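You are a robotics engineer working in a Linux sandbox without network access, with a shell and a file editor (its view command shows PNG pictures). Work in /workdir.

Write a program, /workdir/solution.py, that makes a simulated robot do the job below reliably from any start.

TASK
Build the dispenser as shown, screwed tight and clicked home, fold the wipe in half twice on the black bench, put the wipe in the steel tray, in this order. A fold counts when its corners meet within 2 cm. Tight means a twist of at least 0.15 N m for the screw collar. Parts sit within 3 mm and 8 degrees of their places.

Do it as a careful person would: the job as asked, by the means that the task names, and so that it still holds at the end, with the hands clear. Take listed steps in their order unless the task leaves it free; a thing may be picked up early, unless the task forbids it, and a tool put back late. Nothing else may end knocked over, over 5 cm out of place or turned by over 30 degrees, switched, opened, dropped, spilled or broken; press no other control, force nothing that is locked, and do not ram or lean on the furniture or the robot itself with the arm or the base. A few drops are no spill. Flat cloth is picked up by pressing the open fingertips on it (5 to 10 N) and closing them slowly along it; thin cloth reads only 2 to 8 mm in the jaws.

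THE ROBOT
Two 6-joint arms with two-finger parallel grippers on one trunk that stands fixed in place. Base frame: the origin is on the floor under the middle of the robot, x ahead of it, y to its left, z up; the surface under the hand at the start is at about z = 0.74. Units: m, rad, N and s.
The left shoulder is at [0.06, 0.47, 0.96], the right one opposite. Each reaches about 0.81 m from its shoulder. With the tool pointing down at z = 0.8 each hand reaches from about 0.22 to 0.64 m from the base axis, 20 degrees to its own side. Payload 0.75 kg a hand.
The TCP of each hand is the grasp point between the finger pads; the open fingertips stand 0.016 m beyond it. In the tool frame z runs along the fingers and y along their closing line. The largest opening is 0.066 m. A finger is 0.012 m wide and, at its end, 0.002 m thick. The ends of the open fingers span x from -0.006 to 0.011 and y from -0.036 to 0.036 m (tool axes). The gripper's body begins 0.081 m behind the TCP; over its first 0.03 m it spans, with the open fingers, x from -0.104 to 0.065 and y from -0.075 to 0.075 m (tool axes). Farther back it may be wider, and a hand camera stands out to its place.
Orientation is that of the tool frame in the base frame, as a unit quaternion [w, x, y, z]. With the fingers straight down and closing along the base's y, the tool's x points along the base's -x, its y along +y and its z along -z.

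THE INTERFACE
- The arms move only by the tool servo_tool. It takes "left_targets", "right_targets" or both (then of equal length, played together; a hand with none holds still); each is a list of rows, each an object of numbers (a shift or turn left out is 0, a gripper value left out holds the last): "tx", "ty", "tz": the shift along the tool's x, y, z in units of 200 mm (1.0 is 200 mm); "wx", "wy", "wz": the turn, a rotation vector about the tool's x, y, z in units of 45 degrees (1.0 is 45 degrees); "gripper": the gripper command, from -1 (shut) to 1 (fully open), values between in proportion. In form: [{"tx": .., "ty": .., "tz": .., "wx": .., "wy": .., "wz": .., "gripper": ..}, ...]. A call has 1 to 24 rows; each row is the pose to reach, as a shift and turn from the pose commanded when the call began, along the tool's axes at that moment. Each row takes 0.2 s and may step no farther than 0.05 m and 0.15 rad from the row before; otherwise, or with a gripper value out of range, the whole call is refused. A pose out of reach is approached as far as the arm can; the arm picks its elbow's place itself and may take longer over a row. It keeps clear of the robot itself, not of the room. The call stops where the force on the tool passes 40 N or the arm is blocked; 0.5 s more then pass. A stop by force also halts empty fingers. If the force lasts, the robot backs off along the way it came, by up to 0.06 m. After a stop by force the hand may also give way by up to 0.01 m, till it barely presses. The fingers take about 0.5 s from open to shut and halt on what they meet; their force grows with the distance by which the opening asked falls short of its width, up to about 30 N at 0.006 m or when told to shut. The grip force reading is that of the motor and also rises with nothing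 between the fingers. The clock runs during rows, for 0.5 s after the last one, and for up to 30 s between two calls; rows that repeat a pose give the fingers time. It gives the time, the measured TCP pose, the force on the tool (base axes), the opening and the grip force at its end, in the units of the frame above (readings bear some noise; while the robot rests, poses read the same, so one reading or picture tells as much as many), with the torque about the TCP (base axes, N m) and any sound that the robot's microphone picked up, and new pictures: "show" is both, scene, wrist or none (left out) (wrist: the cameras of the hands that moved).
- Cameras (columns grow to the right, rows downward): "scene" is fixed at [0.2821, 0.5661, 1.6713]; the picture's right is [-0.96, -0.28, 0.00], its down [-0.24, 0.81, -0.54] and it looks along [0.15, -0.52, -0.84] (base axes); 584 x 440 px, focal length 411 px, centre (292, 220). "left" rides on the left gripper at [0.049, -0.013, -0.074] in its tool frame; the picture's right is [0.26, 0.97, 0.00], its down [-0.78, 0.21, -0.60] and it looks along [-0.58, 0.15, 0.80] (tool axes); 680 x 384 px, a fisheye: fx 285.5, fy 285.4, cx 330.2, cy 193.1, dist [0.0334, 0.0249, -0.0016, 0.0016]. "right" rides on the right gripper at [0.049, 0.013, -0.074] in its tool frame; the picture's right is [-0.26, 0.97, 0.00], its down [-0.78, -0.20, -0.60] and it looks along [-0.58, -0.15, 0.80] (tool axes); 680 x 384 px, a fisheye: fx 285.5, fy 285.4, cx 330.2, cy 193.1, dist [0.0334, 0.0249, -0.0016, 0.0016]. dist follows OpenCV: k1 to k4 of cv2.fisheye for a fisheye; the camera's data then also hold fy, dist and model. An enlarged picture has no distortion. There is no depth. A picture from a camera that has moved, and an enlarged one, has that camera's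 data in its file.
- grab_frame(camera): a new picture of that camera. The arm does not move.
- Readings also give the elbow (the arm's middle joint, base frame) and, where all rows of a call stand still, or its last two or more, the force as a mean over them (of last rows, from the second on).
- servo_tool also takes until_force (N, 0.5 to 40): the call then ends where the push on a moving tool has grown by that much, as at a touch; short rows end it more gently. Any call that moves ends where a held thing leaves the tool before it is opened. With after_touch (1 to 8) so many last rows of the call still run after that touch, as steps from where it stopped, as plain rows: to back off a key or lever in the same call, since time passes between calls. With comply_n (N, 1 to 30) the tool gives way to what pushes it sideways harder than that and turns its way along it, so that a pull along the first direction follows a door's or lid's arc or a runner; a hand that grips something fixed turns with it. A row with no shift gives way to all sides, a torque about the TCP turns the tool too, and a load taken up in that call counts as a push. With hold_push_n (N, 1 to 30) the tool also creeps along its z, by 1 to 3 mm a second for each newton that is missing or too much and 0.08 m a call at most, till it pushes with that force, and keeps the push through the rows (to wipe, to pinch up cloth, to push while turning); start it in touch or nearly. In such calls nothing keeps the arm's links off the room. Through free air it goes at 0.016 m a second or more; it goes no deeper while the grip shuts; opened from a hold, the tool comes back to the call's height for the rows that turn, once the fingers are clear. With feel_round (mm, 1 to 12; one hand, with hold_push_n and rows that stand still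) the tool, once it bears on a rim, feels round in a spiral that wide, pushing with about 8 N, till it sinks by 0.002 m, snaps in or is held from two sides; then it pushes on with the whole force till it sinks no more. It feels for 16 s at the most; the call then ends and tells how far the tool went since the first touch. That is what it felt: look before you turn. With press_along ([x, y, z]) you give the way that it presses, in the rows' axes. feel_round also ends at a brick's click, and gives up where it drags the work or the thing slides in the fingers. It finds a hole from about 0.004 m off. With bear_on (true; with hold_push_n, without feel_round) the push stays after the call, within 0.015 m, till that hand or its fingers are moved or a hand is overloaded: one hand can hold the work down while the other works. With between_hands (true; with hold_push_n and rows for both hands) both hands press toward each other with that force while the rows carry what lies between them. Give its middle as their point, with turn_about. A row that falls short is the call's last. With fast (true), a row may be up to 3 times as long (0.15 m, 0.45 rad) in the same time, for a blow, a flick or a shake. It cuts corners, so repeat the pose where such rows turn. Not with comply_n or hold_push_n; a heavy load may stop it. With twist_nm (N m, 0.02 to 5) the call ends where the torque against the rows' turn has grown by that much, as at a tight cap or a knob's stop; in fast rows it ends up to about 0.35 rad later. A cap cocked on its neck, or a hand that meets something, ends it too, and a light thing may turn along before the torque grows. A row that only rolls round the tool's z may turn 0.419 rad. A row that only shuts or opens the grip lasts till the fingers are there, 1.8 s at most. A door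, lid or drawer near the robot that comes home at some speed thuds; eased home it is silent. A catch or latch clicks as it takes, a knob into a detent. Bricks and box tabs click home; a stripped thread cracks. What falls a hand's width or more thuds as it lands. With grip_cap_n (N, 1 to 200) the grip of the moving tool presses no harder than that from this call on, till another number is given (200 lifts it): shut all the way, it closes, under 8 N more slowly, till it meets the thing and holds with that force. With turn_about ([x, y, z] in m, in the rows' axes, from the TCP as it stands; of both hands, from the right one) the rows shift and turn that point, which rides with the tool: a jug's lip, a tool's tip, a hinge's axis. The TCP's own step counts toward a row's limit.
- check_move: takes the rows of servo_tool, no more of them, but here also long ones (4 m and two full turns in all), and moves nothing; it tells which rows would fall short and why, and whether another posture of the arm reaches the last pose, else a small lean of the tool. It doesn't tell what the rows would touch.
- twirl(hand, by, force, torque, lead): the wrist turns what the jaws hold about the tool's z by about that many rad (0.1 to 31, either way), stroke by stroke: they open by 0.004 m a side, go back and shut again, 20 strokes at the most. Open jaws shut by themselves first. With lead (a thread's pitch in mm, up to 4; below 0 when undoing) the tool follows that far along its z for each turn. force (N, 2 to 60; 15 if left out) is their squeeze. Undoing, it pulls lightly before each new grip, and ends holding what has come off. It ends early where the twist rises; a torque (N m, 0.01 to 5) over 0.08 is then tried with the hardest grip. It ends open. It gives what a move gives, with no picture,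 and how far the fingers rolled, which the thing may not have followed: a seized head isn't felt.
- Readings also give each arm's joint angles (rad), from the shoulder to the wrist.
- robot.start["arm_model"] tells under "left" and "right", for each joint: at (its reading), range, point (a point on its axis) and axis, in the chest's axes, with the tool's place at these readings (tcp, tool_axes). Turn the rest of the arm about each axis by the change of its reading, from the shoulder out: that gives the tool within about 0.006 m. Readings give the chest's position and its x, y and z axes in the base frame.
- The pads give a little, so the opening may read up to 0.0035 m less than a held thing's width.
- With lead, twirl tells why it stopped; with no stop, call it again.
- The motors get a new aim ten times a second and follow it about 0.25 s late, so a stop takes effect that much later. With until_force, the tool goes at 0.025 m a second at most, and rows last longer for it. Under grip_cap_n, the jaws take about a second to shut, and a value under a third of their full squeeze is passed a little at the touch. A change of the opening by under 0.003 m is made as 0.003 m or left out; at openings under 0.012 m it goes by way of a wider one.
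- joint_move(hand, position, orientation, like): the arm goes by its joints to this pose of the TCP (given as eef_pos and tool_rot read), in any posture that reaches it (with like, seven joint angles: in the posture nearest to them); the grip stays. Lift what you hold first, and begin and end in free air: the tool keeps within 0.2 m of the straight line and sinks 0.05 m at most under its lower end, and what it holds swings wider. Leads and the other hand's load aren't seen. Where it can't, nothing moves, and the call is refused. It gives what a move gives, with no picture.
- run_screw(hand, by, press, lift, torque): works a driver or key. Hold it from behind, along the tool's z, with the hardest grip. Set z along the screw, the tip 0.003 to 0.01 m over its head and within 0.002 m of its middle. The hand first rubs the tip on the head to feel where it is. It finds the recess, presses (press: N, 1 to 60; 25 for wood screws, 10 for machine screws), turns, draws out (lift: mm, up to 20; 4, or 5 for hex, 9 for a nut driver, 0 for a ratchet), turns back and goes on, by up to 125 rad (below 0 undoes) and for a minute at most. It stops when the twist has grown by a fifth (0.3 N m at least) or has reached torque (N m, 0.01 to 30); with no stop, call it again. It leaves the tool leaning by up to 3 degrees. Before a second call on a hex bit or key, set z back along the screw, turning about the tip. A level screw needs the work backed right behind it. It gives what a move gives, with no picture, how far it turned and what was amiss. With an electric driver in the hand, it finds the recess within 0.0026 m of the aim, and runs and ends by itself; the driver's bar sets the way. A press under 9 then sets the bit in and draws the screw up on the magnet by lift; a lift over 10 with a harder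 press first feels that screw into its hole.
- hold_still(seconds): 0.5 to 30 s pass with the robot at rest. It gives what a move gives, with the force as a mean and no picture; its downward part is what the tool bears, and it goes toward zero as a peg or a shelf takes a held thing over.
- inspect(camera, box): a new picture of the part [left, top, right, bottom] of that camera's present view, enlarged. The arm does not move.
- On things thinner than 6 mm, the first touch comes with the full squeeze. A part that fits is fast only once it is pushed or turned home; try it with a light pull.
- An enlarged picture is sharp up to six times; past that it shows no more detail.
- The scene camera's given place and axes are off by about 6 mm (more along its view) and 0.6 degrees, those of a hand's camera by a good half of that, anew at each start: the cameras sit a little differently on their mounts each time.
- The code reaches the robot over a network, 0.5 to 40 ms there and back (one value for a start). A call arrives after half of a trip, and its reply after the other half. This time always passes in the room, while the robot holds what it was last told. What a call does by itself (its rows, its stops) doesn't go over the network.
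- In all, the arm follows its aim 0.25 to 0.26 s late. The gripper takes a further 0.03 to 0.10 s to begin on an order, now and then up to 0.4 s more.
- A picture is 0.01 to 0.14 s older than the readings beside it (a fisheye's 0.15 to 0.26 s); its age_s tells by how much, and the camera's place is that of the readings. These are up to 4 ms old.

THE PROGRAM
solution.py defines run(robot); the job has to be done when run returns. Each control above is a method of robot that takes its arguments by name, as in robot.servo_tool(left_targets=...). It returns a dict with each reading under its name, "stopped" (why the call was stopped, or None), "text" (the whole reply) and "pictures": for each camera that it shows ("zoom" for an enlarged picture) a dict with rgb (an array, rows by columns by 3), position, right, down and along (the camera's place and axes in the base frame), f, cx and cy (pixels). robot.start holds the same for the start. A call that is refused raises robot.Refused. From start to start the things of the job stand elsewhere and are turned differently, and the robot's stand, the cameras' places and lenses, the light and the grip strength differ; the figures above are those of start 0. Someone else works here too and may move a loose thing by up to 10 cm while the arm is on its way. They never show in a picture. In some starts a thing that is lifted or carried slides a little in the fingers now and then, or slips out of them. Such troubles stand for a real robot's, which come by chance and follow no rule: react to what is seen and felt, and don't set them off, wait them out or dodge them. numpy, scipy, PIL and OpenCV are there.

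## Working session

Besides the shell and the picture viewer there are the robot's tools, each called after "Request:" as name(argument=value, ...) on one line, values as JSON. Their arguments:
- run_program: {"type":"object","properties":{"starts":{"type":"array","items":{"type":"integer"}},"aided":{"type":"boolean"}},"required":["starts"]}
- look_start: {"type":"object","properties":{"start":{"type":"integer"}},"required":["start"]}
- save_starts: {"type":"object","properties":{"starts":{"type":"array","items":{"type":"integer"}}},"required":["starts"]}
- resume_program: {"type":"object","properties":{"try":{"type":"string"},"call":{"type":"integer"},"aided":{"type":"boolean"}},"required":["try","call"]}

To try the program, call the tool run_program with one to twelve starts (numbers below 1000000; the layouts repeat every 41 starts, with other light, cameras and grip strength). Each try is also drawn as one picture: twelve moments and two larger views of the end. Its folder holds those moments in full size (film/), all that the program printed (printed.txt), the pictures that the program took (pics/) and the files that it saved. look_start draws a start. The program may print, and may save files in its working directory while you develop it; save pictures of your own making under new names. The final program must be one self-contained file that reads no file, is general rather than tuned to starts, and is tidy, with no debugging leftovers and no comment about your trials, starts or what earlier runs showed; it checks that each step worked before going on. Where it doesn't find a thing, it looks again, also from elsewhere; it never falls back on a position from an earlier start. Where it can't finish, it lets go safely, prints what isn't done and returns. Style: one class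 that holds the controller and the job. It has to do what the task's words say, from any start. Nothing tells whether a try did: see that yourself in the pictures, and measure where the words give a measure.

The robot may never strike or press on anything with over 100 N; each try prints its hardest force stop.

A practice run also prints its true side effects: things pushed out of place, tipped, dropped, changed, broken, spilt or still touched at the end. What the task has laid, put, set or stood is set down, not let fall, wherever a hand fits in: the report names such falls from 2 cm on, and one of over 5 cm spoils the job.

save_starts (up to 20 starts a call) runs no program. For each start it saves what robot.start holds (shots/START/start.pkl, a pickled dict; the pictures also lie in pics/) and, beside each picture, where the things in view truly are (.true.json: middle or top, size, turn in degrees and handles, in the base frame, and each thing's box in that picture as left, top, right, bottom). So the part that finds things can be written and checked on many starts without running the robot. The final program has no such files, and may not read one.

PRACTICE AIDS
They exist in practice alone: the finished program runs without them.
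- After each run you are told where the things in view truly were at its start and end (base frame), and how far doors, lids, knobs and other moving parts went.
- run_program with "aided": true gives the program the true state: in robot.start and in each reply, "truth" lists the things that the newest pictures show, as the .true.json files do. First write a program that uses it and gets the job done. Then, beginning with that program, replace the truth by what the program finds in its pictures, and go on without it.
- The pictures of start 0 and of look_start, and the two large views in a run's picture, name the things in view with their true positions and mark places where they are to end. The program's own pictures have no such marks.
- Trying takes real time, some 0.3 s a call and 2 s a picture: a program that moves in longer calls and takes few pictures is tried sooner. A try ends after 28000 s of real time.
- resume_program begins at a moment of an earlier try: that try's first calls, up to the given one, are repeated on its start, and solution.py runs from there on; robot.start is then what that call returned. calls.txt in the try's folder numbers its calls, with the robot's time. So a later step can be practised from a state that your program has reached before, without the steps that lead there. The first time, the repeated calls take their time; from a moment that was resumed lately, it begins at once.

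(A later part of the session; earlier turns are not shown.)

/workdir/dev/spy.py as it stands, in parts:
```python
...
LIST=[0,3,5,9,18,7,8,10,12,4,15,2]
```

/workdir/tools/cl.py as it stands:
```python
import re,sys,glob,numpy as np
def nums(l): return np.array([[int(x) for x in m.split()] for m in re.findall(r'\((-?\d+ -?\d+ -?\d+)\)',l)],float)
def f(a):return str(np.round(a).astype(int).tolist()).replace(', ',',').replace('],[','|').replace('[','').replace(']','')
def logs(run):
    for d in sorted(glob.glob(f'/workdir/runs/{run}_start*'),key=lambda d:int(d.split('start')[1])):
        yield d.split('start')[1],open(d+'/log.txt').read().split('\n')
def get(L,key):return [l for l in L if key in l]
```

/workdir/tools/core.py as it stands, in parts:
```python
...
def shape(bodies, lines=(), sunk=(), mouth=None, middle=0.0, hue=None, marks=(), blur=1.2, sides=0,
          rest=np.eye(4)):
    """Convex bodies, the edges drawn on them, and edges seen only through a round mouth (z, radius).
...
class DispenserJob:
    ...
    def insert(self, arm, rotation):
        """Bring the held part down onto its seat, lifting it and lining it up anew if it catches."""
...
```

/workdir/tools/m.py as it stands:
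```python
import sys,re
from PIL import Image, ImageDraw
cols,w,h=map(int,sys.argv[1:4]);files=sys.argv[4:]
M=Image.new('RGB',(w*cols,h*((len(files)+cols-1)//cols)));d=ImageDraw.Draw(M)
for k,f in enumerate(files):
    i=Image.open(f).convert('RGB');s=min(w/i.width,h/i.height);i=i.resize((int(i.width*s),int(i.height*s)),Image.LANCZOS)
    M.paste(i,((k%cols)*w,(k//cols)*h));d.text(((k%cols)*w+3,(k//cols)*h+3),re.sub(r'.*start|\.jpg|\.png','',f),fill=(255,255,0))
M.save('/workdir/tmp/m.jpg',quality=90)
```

Request:
run_program(starts=[0,3,5,9,18,7,8,10,12,4,15,2], aided=true)

```text
start 0: the program ran to its end; ended at 213 s after 123 calls; force stops 0; side effects: ck wipe is still touched; picture: runs/029_start0/film.png
truly, at the start (base frame, m): dispenser bottle middle [0.59, 0.209, 0.783], turned -68.0 degrees; dispenser pump middle [0.66, 0.358, 0.752], turned 157.0 degrees; travel lock sleeve middle [0.44, 0.381, 0.752], turned -84.0 degrees; screw collar middle [0.506, 0.38, 0.747], turned -166.0 degrees; pump dish middle [0.322, 0.244, 0.75], turned 137.0 degrees; dust cover middle [0.355, 0.378, 0.747], turned -147.0 degrees; wipe middle [0.456, -0.036, 0.74], its own corners [[0.306, 0.127, 0.741], [0.294, -0.175, 0.741], [0.597, -0.193, 0.741], [0.609, 0.11, 0.741]], 100% lying open; black bench top [0.602, 0.0, 0.74], turned -90.0 degrees; tray top [0.46, -0.335, 0.744], turned -90.0 degrees; steel tray middle [0.46, -0.335, 0.751], turned -90.0 degrees; pump stand middle [0.585, 0.39, 0.779], turned -90.0 degrees
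truly, at the end (base frame, m): dispenser bottle middle [0.59, 0.209, 0.783], turned -68.0 degrees; dispenser pump middle [0.66, 0.358, 0.752], turned 157.0 degrees; travel lock sleeve middle [0.44, 0.381, 0.752], turned -84.0 degrees; screw collar middle [0.506, 0.38, 0.747], turned -166.0 degrees; pump dish middle [0.322, 0.244, 0.75], turned 137.0 degrees; dust cover middle [0.355, 0.378, 0.747], turned -147.0 degrees; wipe middle [0.426, -0.006, 0.82], its own corners [[0.522, 0.123, 0.947], [0.32, -0.083, 0.928], [0.352, -0.155, 0.748], [0.581, 0.04, 0.749]], 37% lying open; black bench top [0.602, 0.0, 0.74], turned -90.0 degrees; tray top [0.46, -0.335, 0.744], turned -90.0 degrees; dispenser leaflet middle [0.822, 0.181, 0.873], turned -89.0 degrees; pump stand middle [0.585, 0.39, 0.779], turned -90.0 degrees; steel tray middle [0.46, -0.335, 0.751], turned -90.0 degrees

start 3: the program ran to its end; ended at 219 s after 128 calls; force stops 0; side effects: ck wipe is still touched; picture: runs/029_start3/film.png
truly, at the start (base frame, m): dispenser bottle middle [0.486, 0.415, 0.783], turned -89.0 degrees; dispenser pump middle [0.337, 0.498, 0.752], turned -64.0 degrees; travel lock sleeve middle [0.341, 0.177, 0.752], turned 51.0 degrees; screw collar middle [0.372, 0.236, 0.747], turned 82.0 degrees; pump dish middle [0.353, 0.363, 0.75], turned -86.0 degrees; dust cover middle [0.573, 0.193, 0.747], turned -78.0 degrees; wipe middle [0.487, -0.019, 0.74], its own corners [[0.327, 0.135, 0.741], [0.334, -0.167, 0.741], [0.637, -0.167, 0.741], [0.631, 0.136, 0.741]], 100% lying open; black bench top [0.602, 0.0, 0.74], turned -90.0 degrees; tray top [0.46, -0.335, 0.744], turned -90.0 degrees; steel tray middle [0.46, -0.335, 0.751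], turned -90.0 degrees; pump stand middle [0.585, 0.39, 0.779], turned -90.0 degrees
truly, at the end (base frame, m): dispenser bottle middle [0.486, 0.415, 0.783], turned -89.0 degrees; dispenser pump middle [0.337, 0.498, 0.752], turned -64.0 degrees; travel lock sleeve middle [0.341, 0.177, 0.752], turned 51.0 degrees; screw collar middle [0.372, 0.236, 0.747], turned 82.0 degrees; pump dish middle [0.353, 0.363, 0.75], turned -86.0 degrees; dust cover middle [0.573, 0.193, 0.747], turned -78.0 degrees; wipe middle [0.422, 0.012, 0.824], its own corners [[0.521, 0.131, 0.95], [0.316, -0.079, 0.943], [0.354, -0.134, 0.741], [0.57, 0.07, 0.752]], 33% lying open; black bench top [0.602, 0.0, 0.74], turned -90.0 degrees; tray top [0.46, -0.335, 0.744], turned -90.0 degrees; dispenser leaflet middle [0.791, 0.067, 0.873], turned -97.0 degrees; pump stand middle [0.585, 0.39, 0.779], turned -90.0 degrees; steel tray middle [0.46, -0.335, 0.751], turned -90.0 degrees

start 5: the program ran to its end; ended at 218 s after 131 calls; force stops 0; side effects: ck wipe is still touched; picture: runs/029_start5/film.png
truly, at the start (base frame, m): dispenser bottle middle [0.329, 0.372, 0.783], turned -122.0 degrees; dispenser pump middle [0.407, 0.229, 0.752], turned 114.0 degrees; travel lock sleeve middle [0.506, 0.435, 0.752], turned -59.0 degrees; screw collar middle [0.55, 0.349, 0.747], turned -7.0 degrees; pump dish middle [0.59, 0.232, 0.75], turned -10.0 degrees; dust cover middle [0.525, 0.525, 0.747], turned 112.0 degrees; wipe middle [0.513, 0.013, 0.74], its own corners [[0.36, 0.174, 0.741], [0.353, -0.129, 0.741], [0.657, -0.141, 0.741], [0.663, 0.161, 0.741]], 100% lying open; black bench top [0.602, 0.05, 0.74], turned -90.0 degrees; tray top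 [0.46, -0.285, 0.744], turned -90.0 degrees; pump stand middle [0.585, 0.44, 0.779], turned -90.0 degrees; steel tray middle [0.46, -0.285, 0.751], turned -90.0 degrees; dispenser leaflet middle [0.79, 0.221, 0.873], turned -92.0 degrees
truly, at the end (base frame, m): dispenser bottle middle [0.329, 0.372, 0.783], turned -122.0 degrees; dispenser pump middle [0.407, 0.229, 0.752], turned 114.0 degrees; travel lock sleeve middle [0.506, 0.435, 0.752], turned -59.0 degrees; screw collar middle [0.55, 0.349, 0.747], turned -7.0 degrees; pump dish middle [0.59, 0.232, 0.75], turned -10.0 degrees; dust cover middle [0.525, 0.525, 0.747], turned 112.0 degrees; wipe middle [0.424, 0.069, 0.829], its own corners [[0.518, 0.183, 0.95], [0.317, -0.022, 0.939], [0.356, -0.076, 0.741], [0.565, 0.14, 0.741]], 28% lying open; black bench top [0.602, 0.05, 0.74], turned -90.0 degrees; tray top [0.46, -0.285, 0.744], turned -90.0 degrees; dispenser leaflet middle [0.79, 0.221, 0.873], turned -92.0 degrees; pump stand middle [0.585, 0.44, 0.779], turned -90.0 degrees; steel tray middle [0.46, -0.285, 0.751], turned -90.0 degrees

start 9: the program ran to its end; ended at 227 s after 138 calls; force stops 0; side effects: ck wipe is still touched; picture: runs/029_start9/film.png
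truly, at the start (base frame, m): dispenser bottle middle [0.397, 0.437, 0.783], turned 77.0 degrees; dispenser pump middle [0.647, 0.467, 0.752], turned 177.0 degrees; travel lock sleeve middle [0.374, 0.291, 0.752], turned 113.0 degrees; screw collar middle [0.312, 0.255, 0.747], turned -141.0 degrees; pump dish middle [0.508, 0.481, 0.75], turned 61.0 degrees; dust cover middle [0.586, 0.316, 0.747], turned 7.0 degrees; wipe middle [0.446, 0.039, 0.74], its own corners [[0.303, 0.209, 0.741], [0.277, -0.092, 0.741], [0.579, -0.124, 0.741], [0.606, 0.177, 0.741]], 100% lying open; black bench top [0.602, 0.05, 0.74], turned -90.0 degrees; tray top [0.46, -0.285, 0.744], turned -90.0 degrees; pump stand middle [0.585, 0.44, 0.779], turned -90.0 degrees; steel tray middle [0.46, -0.285, 0.751], turned -90.0 degrees
truly, at the end (base frame, m): dispenser bottle middle [0.397, 0.437, 0.783], turned 77.0 degrees; dispenser pump middle [0.647, 0.467, 0.752], turned 177.0 degrees; travel lock sleeve middle [0.374, 0.291, 0.752], turned 113.0 degrees; screw collar middle [0.312, 0.255, 0.747], turned -141.0 degrees; pump dish middle [0.508, 0.481, 0.75], turned 61.0 degrees; dust cover middle [0.586, 0.316, 0.747], turned 7.0 degrees; wipe middle [0.425, 0.038, 0.826], its own corners [[0.525, 0.167, 0.941], [0.315, -0.043, 0.934], [0.34, -0.061, 0.741], [0.569, 0.104, 0.741]], 30% lying open; black bench top [0.602, 0.05, 0.74], turned -90.0 degrees; tray top [0.46, -0.285, 0.744], turned -90.0 degrees; dispenser leaflet middle [0.771, 0.143, 0.873], turned -78.0 degrees; pump stand middle [0.585, 0.44, 0.779], turned -90.0 degrees; steel tray middle [0.46, -0.285, 0.751], turned -90.0 degrees

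start 18: the program ran to its end; ended at 77 s after 32 calls; force stops 0; side effects: ck wipe is still touched; picture: runs/029_start18/film.png
truly, at the start (base frame, m): dispenser bottle middle [0.322, 0.257, 0.783], turned -172.0 degrees; dispenser pump middle [0.417, 0.465, 0.752], turned -24.0 degrees; travel lock sleeve middle [0.468, 0.361, 0.752], turned -152.0 degrees; screw collar middle [0.563, 0.26, 0.747], turned 20.0 degrees; pump dish middle [0.317, 0.403, 0.75], turned -162.0 degrees; dust cover middle [0.545, 0.352, 0.747], turned -69.0 degrees; wipe middle [0.458, 0.003, 0.74], its own corners [[0.298, 0.157, 0.741], [0.304, -0.145, 0.741], [0.608, -0.145, 0.741], [0.602, 0.158, 0.741]], 100% lying open; black bench top [0.552, 0.05, 0.74], turned -90.0 degrees; tray top [0.41, -0.285, 0.744], turned -90.0 degrees; pump stand middle [0.535, 0.44, 0.779], turned -90.0 degrees; steel tray middle [0.41, -0.285, 0.751], turned -90.0 degrees
truly, at the end (base frame, m): dispenser bottle middle [0.322, 0.257, 0.783], turned -172.0 degrees; dispenser pump middle [0.417, 0.465, 0.752], turned -24.0 degrees; travel lock sleeve middle [0.468, 0.361, 0.752], turned -152.0 degrees; screw collar middle [0.563, 0.26, 0.747], turned 20.0 degrees; pump dish middle [0.317, 0.403, 0.75], turned -162.0 degrees; dust cover middle [0.545, 0.352, 0.747], turned -69.0 degrees; wipe middle [0.392, 0.063, 0.943], its own corners [[0.502, 0.185, 1.067], [0.295, -0.018, 1.05], [0.268, -0.031, 0.809], [0.488, 0.172, 0.799]], 13% lying open; black bench top [0.552, 0.05, 0.74], turned -90.0 degrees; tray top [0.41, -0.285, 0.744], turned -90.0 degrees; dispenser leaflet middle [0.786, 0.279, 0.873], turned -94.0 degrees; pump stand middle [0.535, 0.44,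 0.779], turned -90.0 degrees; steel tray middle [0.41, -0.285, 0.751], turned -90.0 degrees
           ~~~~~~~~~~~~^^
Refused: row 3 steps farther than a row can; nothing moved

start 7: the program ran to its end; ended at 210 s after 119 calls; force stops 0; side effects: ck wipe is still touched; picture: runs/029_start7/film.png
truly, at the start (base frame, m): dispenser bottle middle [0.395, 0.34, 0.783], turned 103.0 degrees; dispenser pump middle [0.371, 0.183, 0.752], turned -102.0 degrees; travel lock sleeve middle [0.324, 0.355, 0.752], turned -128.0 degrees; screw collar middle [0.312, 0.417, 0.747], turned -87.0 degrees; pump dish middle [0.549, 0.177, 0.75], turned -178.0 degrees; dust cover middle [0.549, 0.258, 0.747], turned 163.0 degrees; wipe middle [0.426, -0.006, 0.74], its own corners [[0.261, 0.143, 0.741], [0.277, -0.159, 0.741], [0.581, -0.149, 0.741], [0.565, 0.153, 0.741]], 100% lying open; black bench top [0.602, 0.0, 0.74], turned -90.0 degrees; tray top [0.46, -0.335, 0.744], turned -90.0 degrees; pump stand middle [0.585, 0.39, 0.779], turned -90.0 degrees; steel tray middle [0.46, -0.335, 0.751], turned -90.0 degrees
truly, at the end (base frame, m): dispenser bottle middle [0.395, 0.34, 0.783], turned 103.0 degrees; dispenser pump middle [0.371, 0.183, 0.752], turned -102.0 degrees; travel lock sleeve middle [0.324, 0.355, 0.752], turned -128.0 degrees; screw collar middle [0.312, 0.417, 0.747], turned -87.0 degrees; pump dish middle [0.549, 0.177, 0.75], turned -178.0 degrees; dust cover middle [0.549, 0.258, 0.747], turned 163.0 degrees; wipe middle [0.408, 0.006, 0.828], its own corners [[0.515, 0.128, 0.941], [0.307, -0.079, 0.937], [0.33, -0.137, 0.742], [0.546, 0.07, 0.755]], 30% lying open; black bench top [0.602, 0.0, 0.74],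 turned -90.0 degrees; tray top [0.46, -0.335, 0.744], turned -90.0 degrees; dispenser leaflet middle [0.775, 0.124, 0.873], turned -75.0 degrees; steel tray middle [0.46, -0.335, 0.751], turned -90.0 degrees

start 8: the program ran to its end; ended at 211 s after 117 calls; force stops 0; side effects: ck wipe is still touched; picture: runs/029_start8/film.png
truly, at the start (base frame, m): dispenser bottle middle [0.318, 0.523, 0.783], turned 151.0 degrees; dispenser pump middle [0.603, 0.219, 0.752], turned 102.0 degrees; travel lock sleeve middle [0.605, 0.166, 0.752], turned 161.0 degrees; screw collar middle [0.308, 0.219, 0.747], turned 142.0 degrees; pump dish middle [0.623, 0.351, 0.75], turned -85.0 degrees; dust cover middle [0.41, 0.448, 0.747], turned 9.0 degrees; wipe middle [0.386, 0.023, 0.74], its own corners [[0.211, 0.16, 0.741], [0.248, -0.14, 0.741], [0.551, -0.109, 0.741], [0.513, 0.192, 0.741]], 100% lying open; black bench top [0.552, 0.05, 0.74], turned -90.0 degrees; tray top [0.41, -0.285, 0.744], turned -90.0 degrees; steel tray middle [0.41, -0.285, 0.751], turned -90.0 degrees; pump stand middle [0.535, 0.44, 0.779], turned -90.0 degrees
truly, at the end (base frame, m): dispenser bottle middle [0.318, 0.523, 0.783], turned 151.0 degrees; dispenser pump middle [0.603, 0.219, 0.752], turned 102.0 degrees; travel lock sleeve middle [0.605, 0.166, 0.752], turned 161.0 degrees; screw collar middle [0.308, 0.219, 0.747], turned 142.0 degrees; pump dish middle [0.623, 0.351, 0.75], turned -85.0 degrees; dust cover middle [0.41, 0.448, 0.747], turned 9.0 degrees; wipe middle [0.422, 0.047, 0.833], its own corners [[0.528, 0.169, 0.936], [0.322, -0.038, 0.932], [0.332, -0.079, 0.741], [0.554, 0.123, 0.741]], 23% lying open; black bench top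 [0.552, 0.05, 0.74], turned -90.0 degrees; tray top [0.41, -0.285, 0.744], turned -90.0 degrees; dispenser leaflet middle [0.79, 0.219, 0.873], turned -90.0 degrees; pump stand middle [0.535, 0.44, 0.779], turned -90.0 degrees; steel tray middle [0.41, -0.285, 0.751], turned -90.0 degrees

start 10: the program ran to its end; ended at 162 s after 92 calls; force stops 0; side effects: ck wipe is still touched; picture: runs/029_start10/film.png
truly, at the start (base frame, m): dispenser bottle middle [0.302, 0.476, 0.783], turned 58.0 degrees; dispenser pump middle [0.441, 0.232, 0.752], turned 129.0 degrees; travel lock sleeve middle [0.688, 0.432, 0.752], turned -8.0 degrees; screw collar middle [0.253, 0.224, 0.747], turned -118.0 degrees; pump dish middle [0.345, 0.222, 0.75], turned 172.0 degrees; dust cover middle [0.289, 0.317, 0.747], turned -14.0 degrees; wipe middle [0.459, 0.009, 0.74], its own corners [[0.304, 0.168, 0.741], [0.3, -0.134, 0.741], [0.604, -0.144, 0.741], [0.608, 0.159, 0.741]], 100% lying open; black bench top [0.552, 0.05, 0.74], turned -90.0 degrees; tray top [0.41, -0.285, 0.744], turned -90.0 degrees; pump stand middle [0.535, 0.44, 0.779], turned -90.0 degrees; steel tray middle [0.41, -0.285, 0.751], turned -90.0 degrees
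truly, at the end (base frame, m): dispenser bottle middle [0.302, 0.476, 0.783], turned 58.0 degrees; dispenser pump middle [0.441, 0.232, 0.752], turned 129.0 degrees; travel lock sleeve middle [0.688, 0.432, 0.752], turned -8.0 degrees; screw collar middle [0.253, 0.224, 0.747], turned -118.0 degrees; pump dish middle [0.345, 0.222, 0.75], turned 172.0 degrees; dust cover middle [0.289, 0.317, 0.747], turned -14.0 degrees; wipe middle [0.407, 0.1, 0.946], its own corners [[0.504, 0.206, 1.063], [0.294, 0.0, 1.061], [0.296, 0.021, 0.793], [0.517, 0.221, 0.825]], 12% lying open; black bench top [0.552, 0.05, 0.74], turned -90.0 degrees; tray top [0.41, -0.285, 0.744], turned -90.0 degrees; dispenser leaflet middle [0.747, 0.139, 0.873], turned -75.0 degrees; pump stand middle [0.535, 0.44, 0.779], turned -90.0 degrees
           ~~~~~~~~~~~~^^
Refused: row 3 steps farther than a row can; nothing moved

start 12: the program ran to its end; ended at 232 s after 126 calls; force stops 0; side effects: ck wipe is still touched; picture: runs/029_start12/film.png
truly, at the start (base frame, m): dispenser bottle middle [0.494, 0.25, 0.783], turned -178.0 degrees; dispenser pump middle [0.303, 0.319, 0.752], turned 6.0 degrees; travel lock sleeve middle [0.71, 0.486, 0.752], turned -83.0 degrees; screw collar middle [0.389, 0.546, 0.747], turned -62.0 degrees; pump dish middle [0.483, 0.534, 0.75], turned -106.0 degrees; dust cover middle [0.359, 0.46, 0.747], turned 134.0 degrees; wipe middle [0.375, 0.014, 0.74], its own corners [[0.203, 0.154, 0.741], [0.235, -0.147, 0.741], [0.537, -0.121, 0.741], [0.505, 0.18, 0.741]], 100% lying open; black bench top [0.552, 0.05, 0.74], turned -90.0 degrees; tray top [0.41, -0.285, 0.744], turned -90.0 degrees; pump stand middle [0.535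, 0.44, 0.779], turned -90.0 degrees; steel tray middle [0.41, -0.285, 0.751], turned -90.0 degrees; dispenser leaflet middle [0.75, 0.123, 0.873], turned -95.0 degrees
truly, at the end (base frame, m): dispenser bottle middle [0.494, 0.25, 0.783], turned -178.0 degrees; dispenser pump middle [0.303, 0.319, 0.752], turned 6.0 degrees; travel lock sleeve middle [0.71, 0.486, 0.752], turned -83.0 degrees; screw collar middle [0.389, 0.546, 0.747], turned -62.0 degrees; pump dish middle [0.483, 0.534, 0.75], turned -106.0 degrees; dust cover middle [0.359, 0.46, 0.747], turned 134.0 degrees; wipe middle [0.503, -0.041, 0.835], its own corners [[0.565, 0.107, 0.741], [0.36, -0.112, 0.751], [0.422, -0.144, 0.934], [0.618, 0.042, 0.927]], 27% lying open; black bench top [0.552, 0.05, 0.74], turned -90.0 degrees; tray top [0.41, -0.285, 0.744], turned -90.0 degrees; dispenser leaflet middle [0.75, 0.123, 0.873], turned -95.0 degrees; steel tray middle [0.41, -0.285, 0.751], turned -90.0 degrees; pump stand middle [0.535, 0.44, 0.779], turned -90.0 degrees

start 4: the program ran to its end; ended at 226 s after 130 calls; force stops 0; side effects: ck wipe is still touched; picture: runs/029_start4/film.png
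truly, at the start (base frame, m): dispenser bottle middle [0.492, 0.53, 0.783], turned 21.0 degrees; dispenser pump middle [0.382, 0.297, 0.752], turned -46.0 degrees; travel lock sleeve middle [0.38, 0.53, 0.752], turned 78.0 degrees; screw collar middle [0.569, 0.282, 0.747], turned 9.0 degrees; pump dish middle [0.301, 0.178, 0.75], turned -119.0 degrees; dust cover middle [0.444, 0.419, 0.747], turned -100.0 degrees; wipe middle [0.448, -0.021, 0.74], its own corners [[0.285, 0.129, 0.741], [0.298, -0.173, 0.741], [0.601, -0.166, 0.741], [0.589, 0.137, 0.741]], 100% lying open; black bench top [0.552, 0.0, 0.74], turned -90.0 degrees; tray top [0.41, -0.335, 0.744], turned -90.0 degrees; pump stand middle [0.535, 0.39, 0.779], turned -90.0 degrees; steel tray middle [0.41, -0.335, 0.751], turned -90.0 degrees
truly, at the end (base frame, m): dispenser bottle middle [0.492, 0.53, 0.783], turned 21.0 degrees; dispenser pump middle [0.382, 0.297, 0.752], turned -46.0 degrees; travel lock sleeve middle [0.38, 0.53, 0.752], turned 78.0 degrees; screw collar middle [0.569, 0.282, 0.747], turned 9.0 degrees; pump dish middle [0.301, 0.178, 0.75], turned -119.0 degrees; dust cover middle [0.444, 0.419, 0.747], turned -100.0 degrees; wipe middle [0.422, 0.029, 0.827], its own corners [[0.525, 0.15, 0.932], [0.312, -0.059, 0.941], [0.35, -0.115, 0.747], [0.568, 0.091, 0.751]], 31% lying open; black bench top [0.552, 0.0, 0.74], turned -90.0 degrees; tray top [0.41, -0.335, 0.744], turned -90.0 degrees; dispenser leaflet middle [0.778, 0.181, 0.873], turned -84.0 degrees; pump stand middle [0.535, 0.39, 0.779], turned -90.0 degrees; steel tray middle [0.41, -0.335, 0.751], turned -90.0 degrees

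start 15: the program ran to its end; ended at 221 s after 126 calls; force stops 0; side effects: ck wipe is still touched; picture: runs/029_start15/film.png
truly, at the start (base frame, m): dispenser bottle middle [0.579, 0.497, 0.783], turned 72.0 degrees; dispenser pump middle [0.358, 0.175, 0.752], turned -93.0 degrees; travel lock sleeve middle [0.395, 0.313, 0.752], turned 155.0 degrees; screw collar middle [0.314, 0.348, 0.747], turned 137.0 degrees; pump dish middle [0.576, 0.187, 0.75], turned -76.0 degrees; dust cover middle [0.688, 0.386, 0.747], turned -114.0 degrees; wipe middle [0.466, -0.054, 0.74], its own corners [[0.3, 0.093, 0.741], [0.319, -0.209, 0.741], [0.622, -0.195, 0.741], [0.603, 0.107, 0.741]], 100% lying open; black bench top [0.602, 0.0, 0.74], turned -90.0 degrees; steel tray middle [0.46, -0.335, 0.751], turned -90.0 degrees; pump stand middle [0.585, 0.39, 0.779], turned -90.0 degrees
truly, at the end (base frame, m): dispenser bottle middle [0.579, 0.497, 0.783], turned 72.0 degrees; dispenser pump middle [0.358, 0.175, 0.752], turned -93.0 degrees; travel lock sleeve middle [0.395, 0.313, 0.752], turned 155.0 degrees; screw collar middle [0.314, 0.348, 0.747], turned 137.0 degrees; pump dish middle [0.576, 0.187, 0.75], turned -76.0 degrees; dust cover middle [0.688, 0.386, 0.747], turned -114.0 degrees; wipe middle [0.429, 0.008, 0.826], its own corners [[0.528, 0.138, 0.942], [0.319, -0.071, 0.936], [0.352, -0.142, 0.747], [0.547, 0.066, 0.741]], 38% lying open; black bench top [0.602, 0.0, 0.74], turned -90.0 degrees; tray top [0.46, -0.335, 0.744], turned -90.0 degrees; dispenser leaflet middle [0.8, 0.03, 0.873], turned -102.0 degrees; pump stand middle [0.585, 0.39, 0.779], turned -90.0 degrees; steel tray middle [0.46, -0.335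, 0.751], turned -90.0 degrees

start 2: the program ran to its end; ended at 232 s after 135 calls; force stops 0; side effects: ck wipe is still touched; picture: runs/029_start2/film.png
truly, at the start (base frame, m): dispenser bottle middle [0.442, 0.377, 0.783], turned 32.0 degrees; dispenser pump middle [0.581, 0.506, 0.752], turned 17.0 degrees; travel lock sleeve middle [0.431, 0.303, 0.752], turned -151.0 degrees; screw collar middle [0.703, 0.188, 0.747], turned -161.0 degrees; pump dish middle [0.419, 0.2, 0.75], turned -87.0 degrees; dust cover middle [0.746, 0.503, 0.747], turned 3.0 degrees; wipe middle [0.5, -0.026, 0.74], its own corners [[0.323, 0.108, 0.741], [0.365, -0.192, 0.741], [0.667, -0.155, 0.741], [0.625, 0.145, 0.741]], 100% lying open; black bench top [0.652, 0.0, 0.74], turned -90.0 degrees; tray top [0.51, -0.335, 0.744], turned -90.0 degrees; pump stand middle [0.635, 0.39, 0.779], turned -90.0 degrees
truly, at the end (base frame, m): dispenser bottle middle [0.442, 0.377, 0.783], turned 32.0 degrees; dispenser pump middle [0.581, 0.506, 0.752], turned 17.0 degrees; travel lock sleeve middle [0.431, 0.303, 0.752], turned -151.0 degrees; screw collar middle [0.703, 0.188, 0.747], turned -161.0 degrees; pump dish middle [0.419, 0.2, 0.75], turned -87.0 degrees; dust cover middle [0.746, 0.503, 0.747], turned 3.0 degrees; wipe middle [0.465, 0.032, 0.826], its own corners [[0.556, 0.152, 0.941], [0.357, -0.061, 0.94], [0.395, -0.116, 0.741], [0.618, 0.083, 0.752]], 34% lying open; black bench top [0.652, 0.0, 0.74], turned -90.0 degrees; tray top [0.51, -0.335, 0.744], turned -90.0 degrees; pump stand middle [0.635, 0.39, 0.779], turned -90.0 degrees; dispenser leaflet middle [0.866, 0.173, 0.873], turned -87.0 degrees; steel tray middle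 [0.51, -0.335, 0.751], turned -90.0 degrees
```

```bash
cd /workdir; python - <<'E'
import sys,re;sys.path.insert(0,'tools')
from cl import *
D=dict(logs('029'));LIST=[0,3,5,9,18,7,8,10,12,4,15,2]
V={}
for s in LIST:
    L=D[str(s)]
    print(s,'|'.join(l.split('LOW')[1].strip() for l in get(L,'LOW') if 'land' not in l and 'taut' not in l).replace('(','').replace(')',','))
    sp=[l.split()[3:5] for l in get(L,'SPAN')]
    if sp:print('    span',[(int(float(a)*1000),round(float(b)*1000,1)) for a,b in sp])
    for l,m in zip(get(L,'TUCK'),get(L,'LOW land')):
        w=l.split(None,5);g=re.findall(r'\((-?\d+) (-?\d+) (-?\d+)\)',m)
        t=re.findall(r'None|far|\(-?\d+',w[5]);V.setdefault(w[4],[]).append('%d.%s:%s@%s,%s'%(s,w[3],'/'.join(x.strip('(')[:3] for x in t),g[1][0],g[3][0]))
for v in sorted(V):print(v,'  '.join(V[v]))
E
python tools/m.py 6 320 240 $(for s in 0 3 5 9 18 7 8 10 12 4 15 2; do ls runs/029_start$s/t*_hang325.jpg;  ls runs/029_start$s/t*_eased.jpg 2>/dev/null; done)
```

```text
0 hang290 -31 13 287, -4 12 30,, -29 13 288, -26 -8 30,,|hang325 -29 13 318, -4 14 60,, -30 13 322, -30 -10 64,,
3 hang290 -31 16 288, -36 1 33,, -29 12 288, -57 4 22,,|hang325 -29 15 319, -20 4 64,, -29 12 323, -65 4 59,,|eased -30 14 320, -13 6 65,, -29 13 323, -65 4 58,,
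    span [(263, 264.0), (271, 271.5), (279, 275.3), (287, 278.7), (295, 282.4), (276, 276.3)]
5 hang290 -30 14 289, -14 16 32,, -27 14 288, 9 -4 38,,|hang325 -29 14 321, -11 12 64,, -30 14 319, 13 -4 68,,
9 hang290 -30 15 287, -7 9 33,, -28 12 287, -41 1 22,,|hang325 -31 14 320, -19 14 61,, -29 14 321, -50 -6 60,,|eased -30 14 323, -9 6 71,, -30 13 324, -32 -3 61,,
    span [(263, 267.4), (271, 270.4), (279, 275.6), (287, 278.7), (295, 280.8), (274, 275.5)]
18 hang290 -32 15 288, -20 23 25,, -31 12 288, -45 -19 31,,|hang325 -32 14 323, -26 21 59,, -30 15 320, -45 -17 67,,
7 hang290 -30 16 288, -23 16 27,, -28 12 288, -18 -12 30,,|hang325 -29 15 318, -28 19 57,, -30 12 323, -26 -16 65,,|eased -30 16 320, -30 16 59,, -29 14 323, -6 -8 65,,
    span [(263, 264.3), (271, 271.8), (279, 274.9), (287, 277.9), (295, 280.2), (274, 273.4)]
8 hang290 -30 21 287, -38 11 44,, -28 14 287, 5 -5 40,,|hang325 -29 20 321, -50 9 81,, -27 16 319, -49 -1 74,,
10 hang290 -30 15 289, 2 10 37,, -31 13 291, 9 -5 32,,|hang325 -31 12 323, -25 1 70,, -32 15 322, -43 3 58,,|eased -31 13 323, -42 5 69,, -31 11 325, -39 -1 59,,
    span [(263, 262.5), (271, 270.3), (279, 276.0), (287, 281.5), (295, 286.4), (280, 279.0)]
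12 hang290 -32 34 285, -56 34 13,, -29 14 286, 30 -3 45,,|hang325 -34 33 308, -66 54 31,, -28 16 323, 43 -11 88,,
4 hang290 -29 17 287, -13 16 31,, -28 13 285, -27 -12 30,,|hang325 -29 17 318, -25 20 61,, -30 15 320, -33 -16 68,,|eased -29 17 319, -23 19 63,, -30 16 321, -32 -15 70,,
    span [(263, 264.7), (271, 267.6), (279, 274.1), (287, 276.3), (295, 280.1), (274, 270.6)]
15 hang290 -29 15 289, -20 10 35,, -27 12 288, -31 -7 28,,|hang325 -29 12 321, -21 7 68,, -28 14 319, -34 -2 59,,
2 hang290 -31 16 288, -47 -6 48,, -28 13 288, -35 16 20,,|hang325 -30 16 318, -56 3 73,, -28 13 319, -36 6 54,,|eased -30 18 319, -1 11 66,, -28 15 324, -32 -4 61,,
    span [(263, 263.0), (271, 269.0), (279, 273.0), (287, 275.8), (295, 278.9), (272, 270.9)]
0 0.0:18/4@3,-7  0.6:18/13@-6,-19  3.0:4/-1@-6,-39  3.6:49/-1@19,-47  5.5:1/-4@-11,-10  9.5:4/-1@-1,-26  7.4:23/17@16,7  8.3:0/1@-16,-20  10.3:4/-1@-14,-31  12.2:-5/47@-34,69  12.8:-5/3@-41,21  4.2:40/29@42,16  4.8:18/0@0,-47  15.1:5/-2@-3,-28  15.7:2/13@-30,-4  2.1:22/-1@36,-23  2.7:Non/-1@45,-26
1 0.1:14/21@15,27  0.7:18/12@40,11  3.1:4/-1@47,6  3.7:18/-1@30,-16  5.0:18/33@29,67  5.6:1/-2@43,38  9.0:4/-1@36,17  9.6:4/0@39,27  7.5:16/34@19,48  8.4:0/1@25,14  10.4:5/-1@-2,-29  12.3:-4/19@-4,81  4.3:16/20@36,35  15.2:4/13@22,30  15.8:4/13@25,35  2.2:1/0@43,27  2.8:36/0@67,23
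2 0.2:28/-3@54,-9  0.8:25/-2@42,-12  3.2:2/-1@11,-17  3.8:far@76,-20  5.1:4/-4@25,5  5.7:2/-4@15,10  9.1:3/0@9,2  9.7:3/0@9,-1  7.0:1/-1@-2,3  7.6:far@74,32  8.5:0/1@8,7  12.4:-5/18@-6,81  4.4:30/1@53,5  15.3:4/-1@8,9  2.3:1/0@22,5
3 0.3:16/-3@49,-7  3.3:5/-2@35,-7  5.2:2/-3@20,19  5.8:2/-4@25,19  9.2:4/0@29,12  9.8:4/-1@29,7  7.1:4/4@23,37  7.7:22/-3@56,2  8.0:2/1@31,7  8.6:1/2@26,14  10.0:4/-1@1,-21  12.5:far@8,118  4.5:31/4@64,23  15.4:4/-1@11,23  2.4:6/0@50,7
4 0.4:far@98,47  3.4:far@94,51  5.3:far@78,95  9.3:2/0@87,87  7.2:far@110,119  7.8:far@95,108  8.1:far@93,62  8.7:far@74,96  10.1:4/-1@78,51  12.0:far@34,134  12.6:far@34,133  4.0:0/1@83,69  4.6:far@96,55  15.5:4/-1@69,79  2.5:2/-1@86,74
5 0.5:18/-1@52,8  3.5:18/-1@57,6  5.4:2/-4@36,37  9.4:3/0@51,32  7.3:21/39@33,58  8.2:-1/1@31,27  8.8:-1/22@9,48  10.2:5/-1@41,12  12.1:-5/27@-2,81  12.7:-5/5@-10,76  4.1:1/0@43,26  4.7:16/16@28,12  15.0:6/-2@47,18  15.6:4/-1@35,39  2.0:4/-1@53,28  2.6:1/0@28,23
```

View /workdir/tmp/m.jpg

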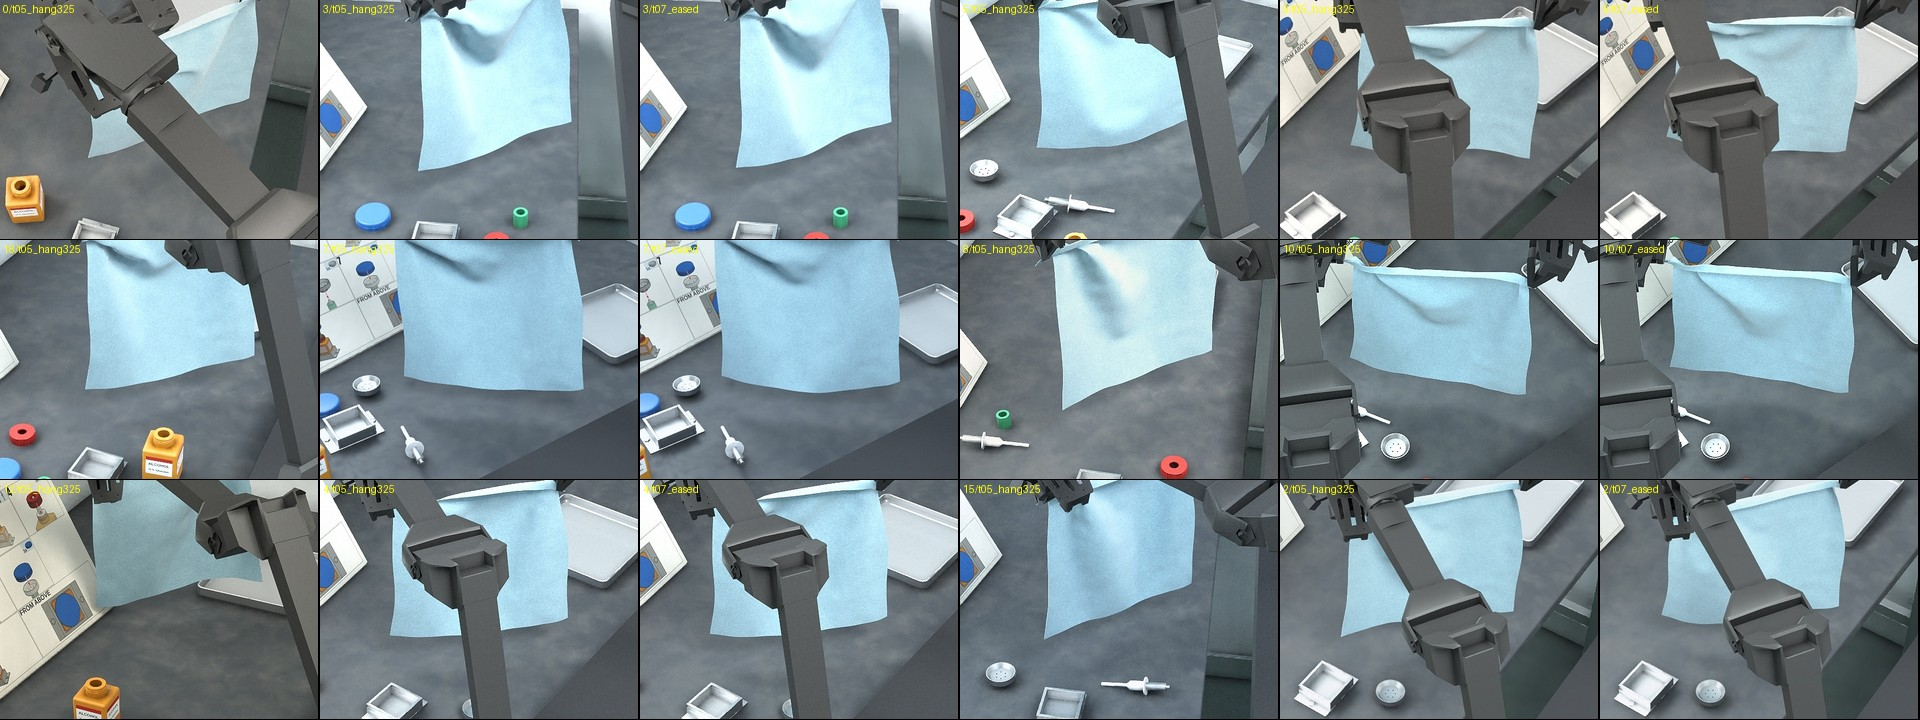

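```bash
cd /workdir
cat dev/cloth5.py; python - <<'E'
import cv2
ims=[]
for f,box in (('10/t05_hang325',(0.62,0.0,1,0.38)),('9/t05_hang325',(0.62,0.0,1,0.38)),('10/t05_hang325',(0.0,0.0,0.38,0.38)),('2/t07_eased',(0.62,0.0,1,0.38))):
    s,n=f.split('/');im=cv2.imread(f'runs/029_start{s}/{n}.jpg');h,w=im.shape[:2]
    ims.append(cv2.resize(im[int(box[1]*h):int(box[3]*h),int(box[0]*w):int(box[2]*w)],(480,360),interpolation=cv2.INTER_CUBIC))
import numpy as np;cv2.imwrite('tmp/m.jpg',np.hstack(ims))
E
```

```text
def run(robot):
    j=Cloth(robot)
    try:main(j,robot)
    except Exception:j.note(traceback.format_exc());print(traceback.format_exc()[-200:])
VAR=[(22,0.36),(22,1),(11,1),(2,1),(11,0.6),(30,0.36)]
def main(j,robot):
    L,R=j.arms;j.begin();mm=j.mm
    k=[0,3,5,9,18,7,8,10,12,4,15,2].index(j.layout);cloud=j.obstacles()
    order=[np.argmin(norm(j.own+j.gauge-c)) for c in j.wipe]
    def corners():
        c=j.own[order]+j.gauge;c[:,2]=BENCH;return c
    plan=j.plan_first_fold(j.wipe,cloud);idx=plan.hold.indices;out=plan.hold.outwards
    for t in range(5):
        d0,ratio=VAR[(k+t)%6];j.note('VARIANT',d0,ratio);c=corners()[idx]
        start=j.displaced(plan.hold.stances,c-out*d0/1000-[s.point for s in plan.hold.stances])
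        for s in start:
            T=j.tiptoe(s.point,s.yaw,s.lean);j.travel(s.arm,shifted(T,Z*0.03),OPENING);j.touch_down(s.arm,T)
        def rel(tag):
            o=[]
            for a,i,u in zip(j.arms,idx,out):
                B=np.array([u,np.cross(Z,u),Z]);o.append(((j.own[order][i]+j.gauge-apply(j.tool(a),TIP))@B.T*1000).round().astype(int).tolist())
            j.note('REL',tag,o,'W',*['%.1f'%(a.width*1000) for a in j.arms],'own',order[idx[0]],order[idx[1]])
        T0=[j.tool(a) for a in j.arms]
        for end in ((0.045,0.03,0.015,0) if t==0 else (0,)):
            for _ in range(4):
                widths=np.r_[np.arange(end,max(a.width for a in j.arms),0.005)[::-1],end,end];moves=[]
                for a,u,T in zip(j.arms,out,T0):
                    op=np.minimum(widths,a.width)
                    moves.append((a,[j.joints(a,shifted(T,u*ratio*(o-OPENING)/2)) for o in op]+j.loading(a,TIP,3),op))
                if not j.drive(moves,free=False,steady=True,grip_cap_n=200)['stopped']:break
            if t==0:
                for a in j.arms:j.hand(a,'close')
                rel('close')
        j.note('SLID',[((offset(T,j.tool(a),TIP)[:3])@np.array([u,np.cross(Z,u),Z]).T*1000).round().astype(int).tolist() for a,u,T in zip(j.arms,out,T0)])
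        down=j.displaced(start,[apply(j.tool(s.arm),TIP)-s.point for s in start])
        up=j.displaced(down,Z*0.035-out*0.003-out.mean(0)*0.01);j.carry([down,up],0.012)
        for a in j.arms:j.anchor(a);j.hand(a,'held')
        rel('held')
        if t==4:break
        low=j.displaced(down,Z*0.01-out*0.003+out.mean(0)*0.008);j.carry([up,low],0.012);tips=[apply(j.tool(a),TIP) for a in j.arms]
        j.call('servo_tool',**{a.name+'_targets':[{'gripper':1}]*2 for a in j.arms});j.carry([low,j.displaced(low,Z*0.03)]);j.shot('laid')
        j.note('LAND',[((j.own[order][i]+j.gauge-p)@np.array([u,np.cross(Z,u),Z]).T*1000).round().astype(int).tolist() for i,u,p in zip(idx,out,tips)])
    res=plan.result;ex=unit(res[3]-res[0]);o=res[:2].mean(0);ey=np.cross(Z,ex);D=norm(up[0].point-up[1].point)
    def stop(base,s,z,sw):
        r=[]
        for b in base:
            side=np.sign((b.point-o)@ey);r.append(Record(**{**vars(b),'point':o+ex*s+ey*side*D/2+Z*z,'yaw':b.yaw-side*sw*np.pi/4}))
        return r
    def low(tag):
        j.shot(tag,o+Z*0.1,0.22);c=(j.own+j.gauge-o)@np.array([ex,ey,Z]).T;c=c[np.argsort(c[:,2])[:2]];j.note('LOW',tag,(c[np.argsort(-c[:,1])]*1000).round().astype(int).tolist())
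    last=up
    for sw,fast in((0,0),(1,0),(1,1),(0,1)):
        j.note('HANG',sw,fast,D)
        top=stop(plan.stops[0],-0.04,0.3,sw);j.carry([last,top],0.025);j.call('hold_still',seconds=2.0);low('top')
        last=stop(plan.stops[3],0.15,0.125,sw);j.carry([top,last],0.045 if fast else 0.018);low('crease')
```

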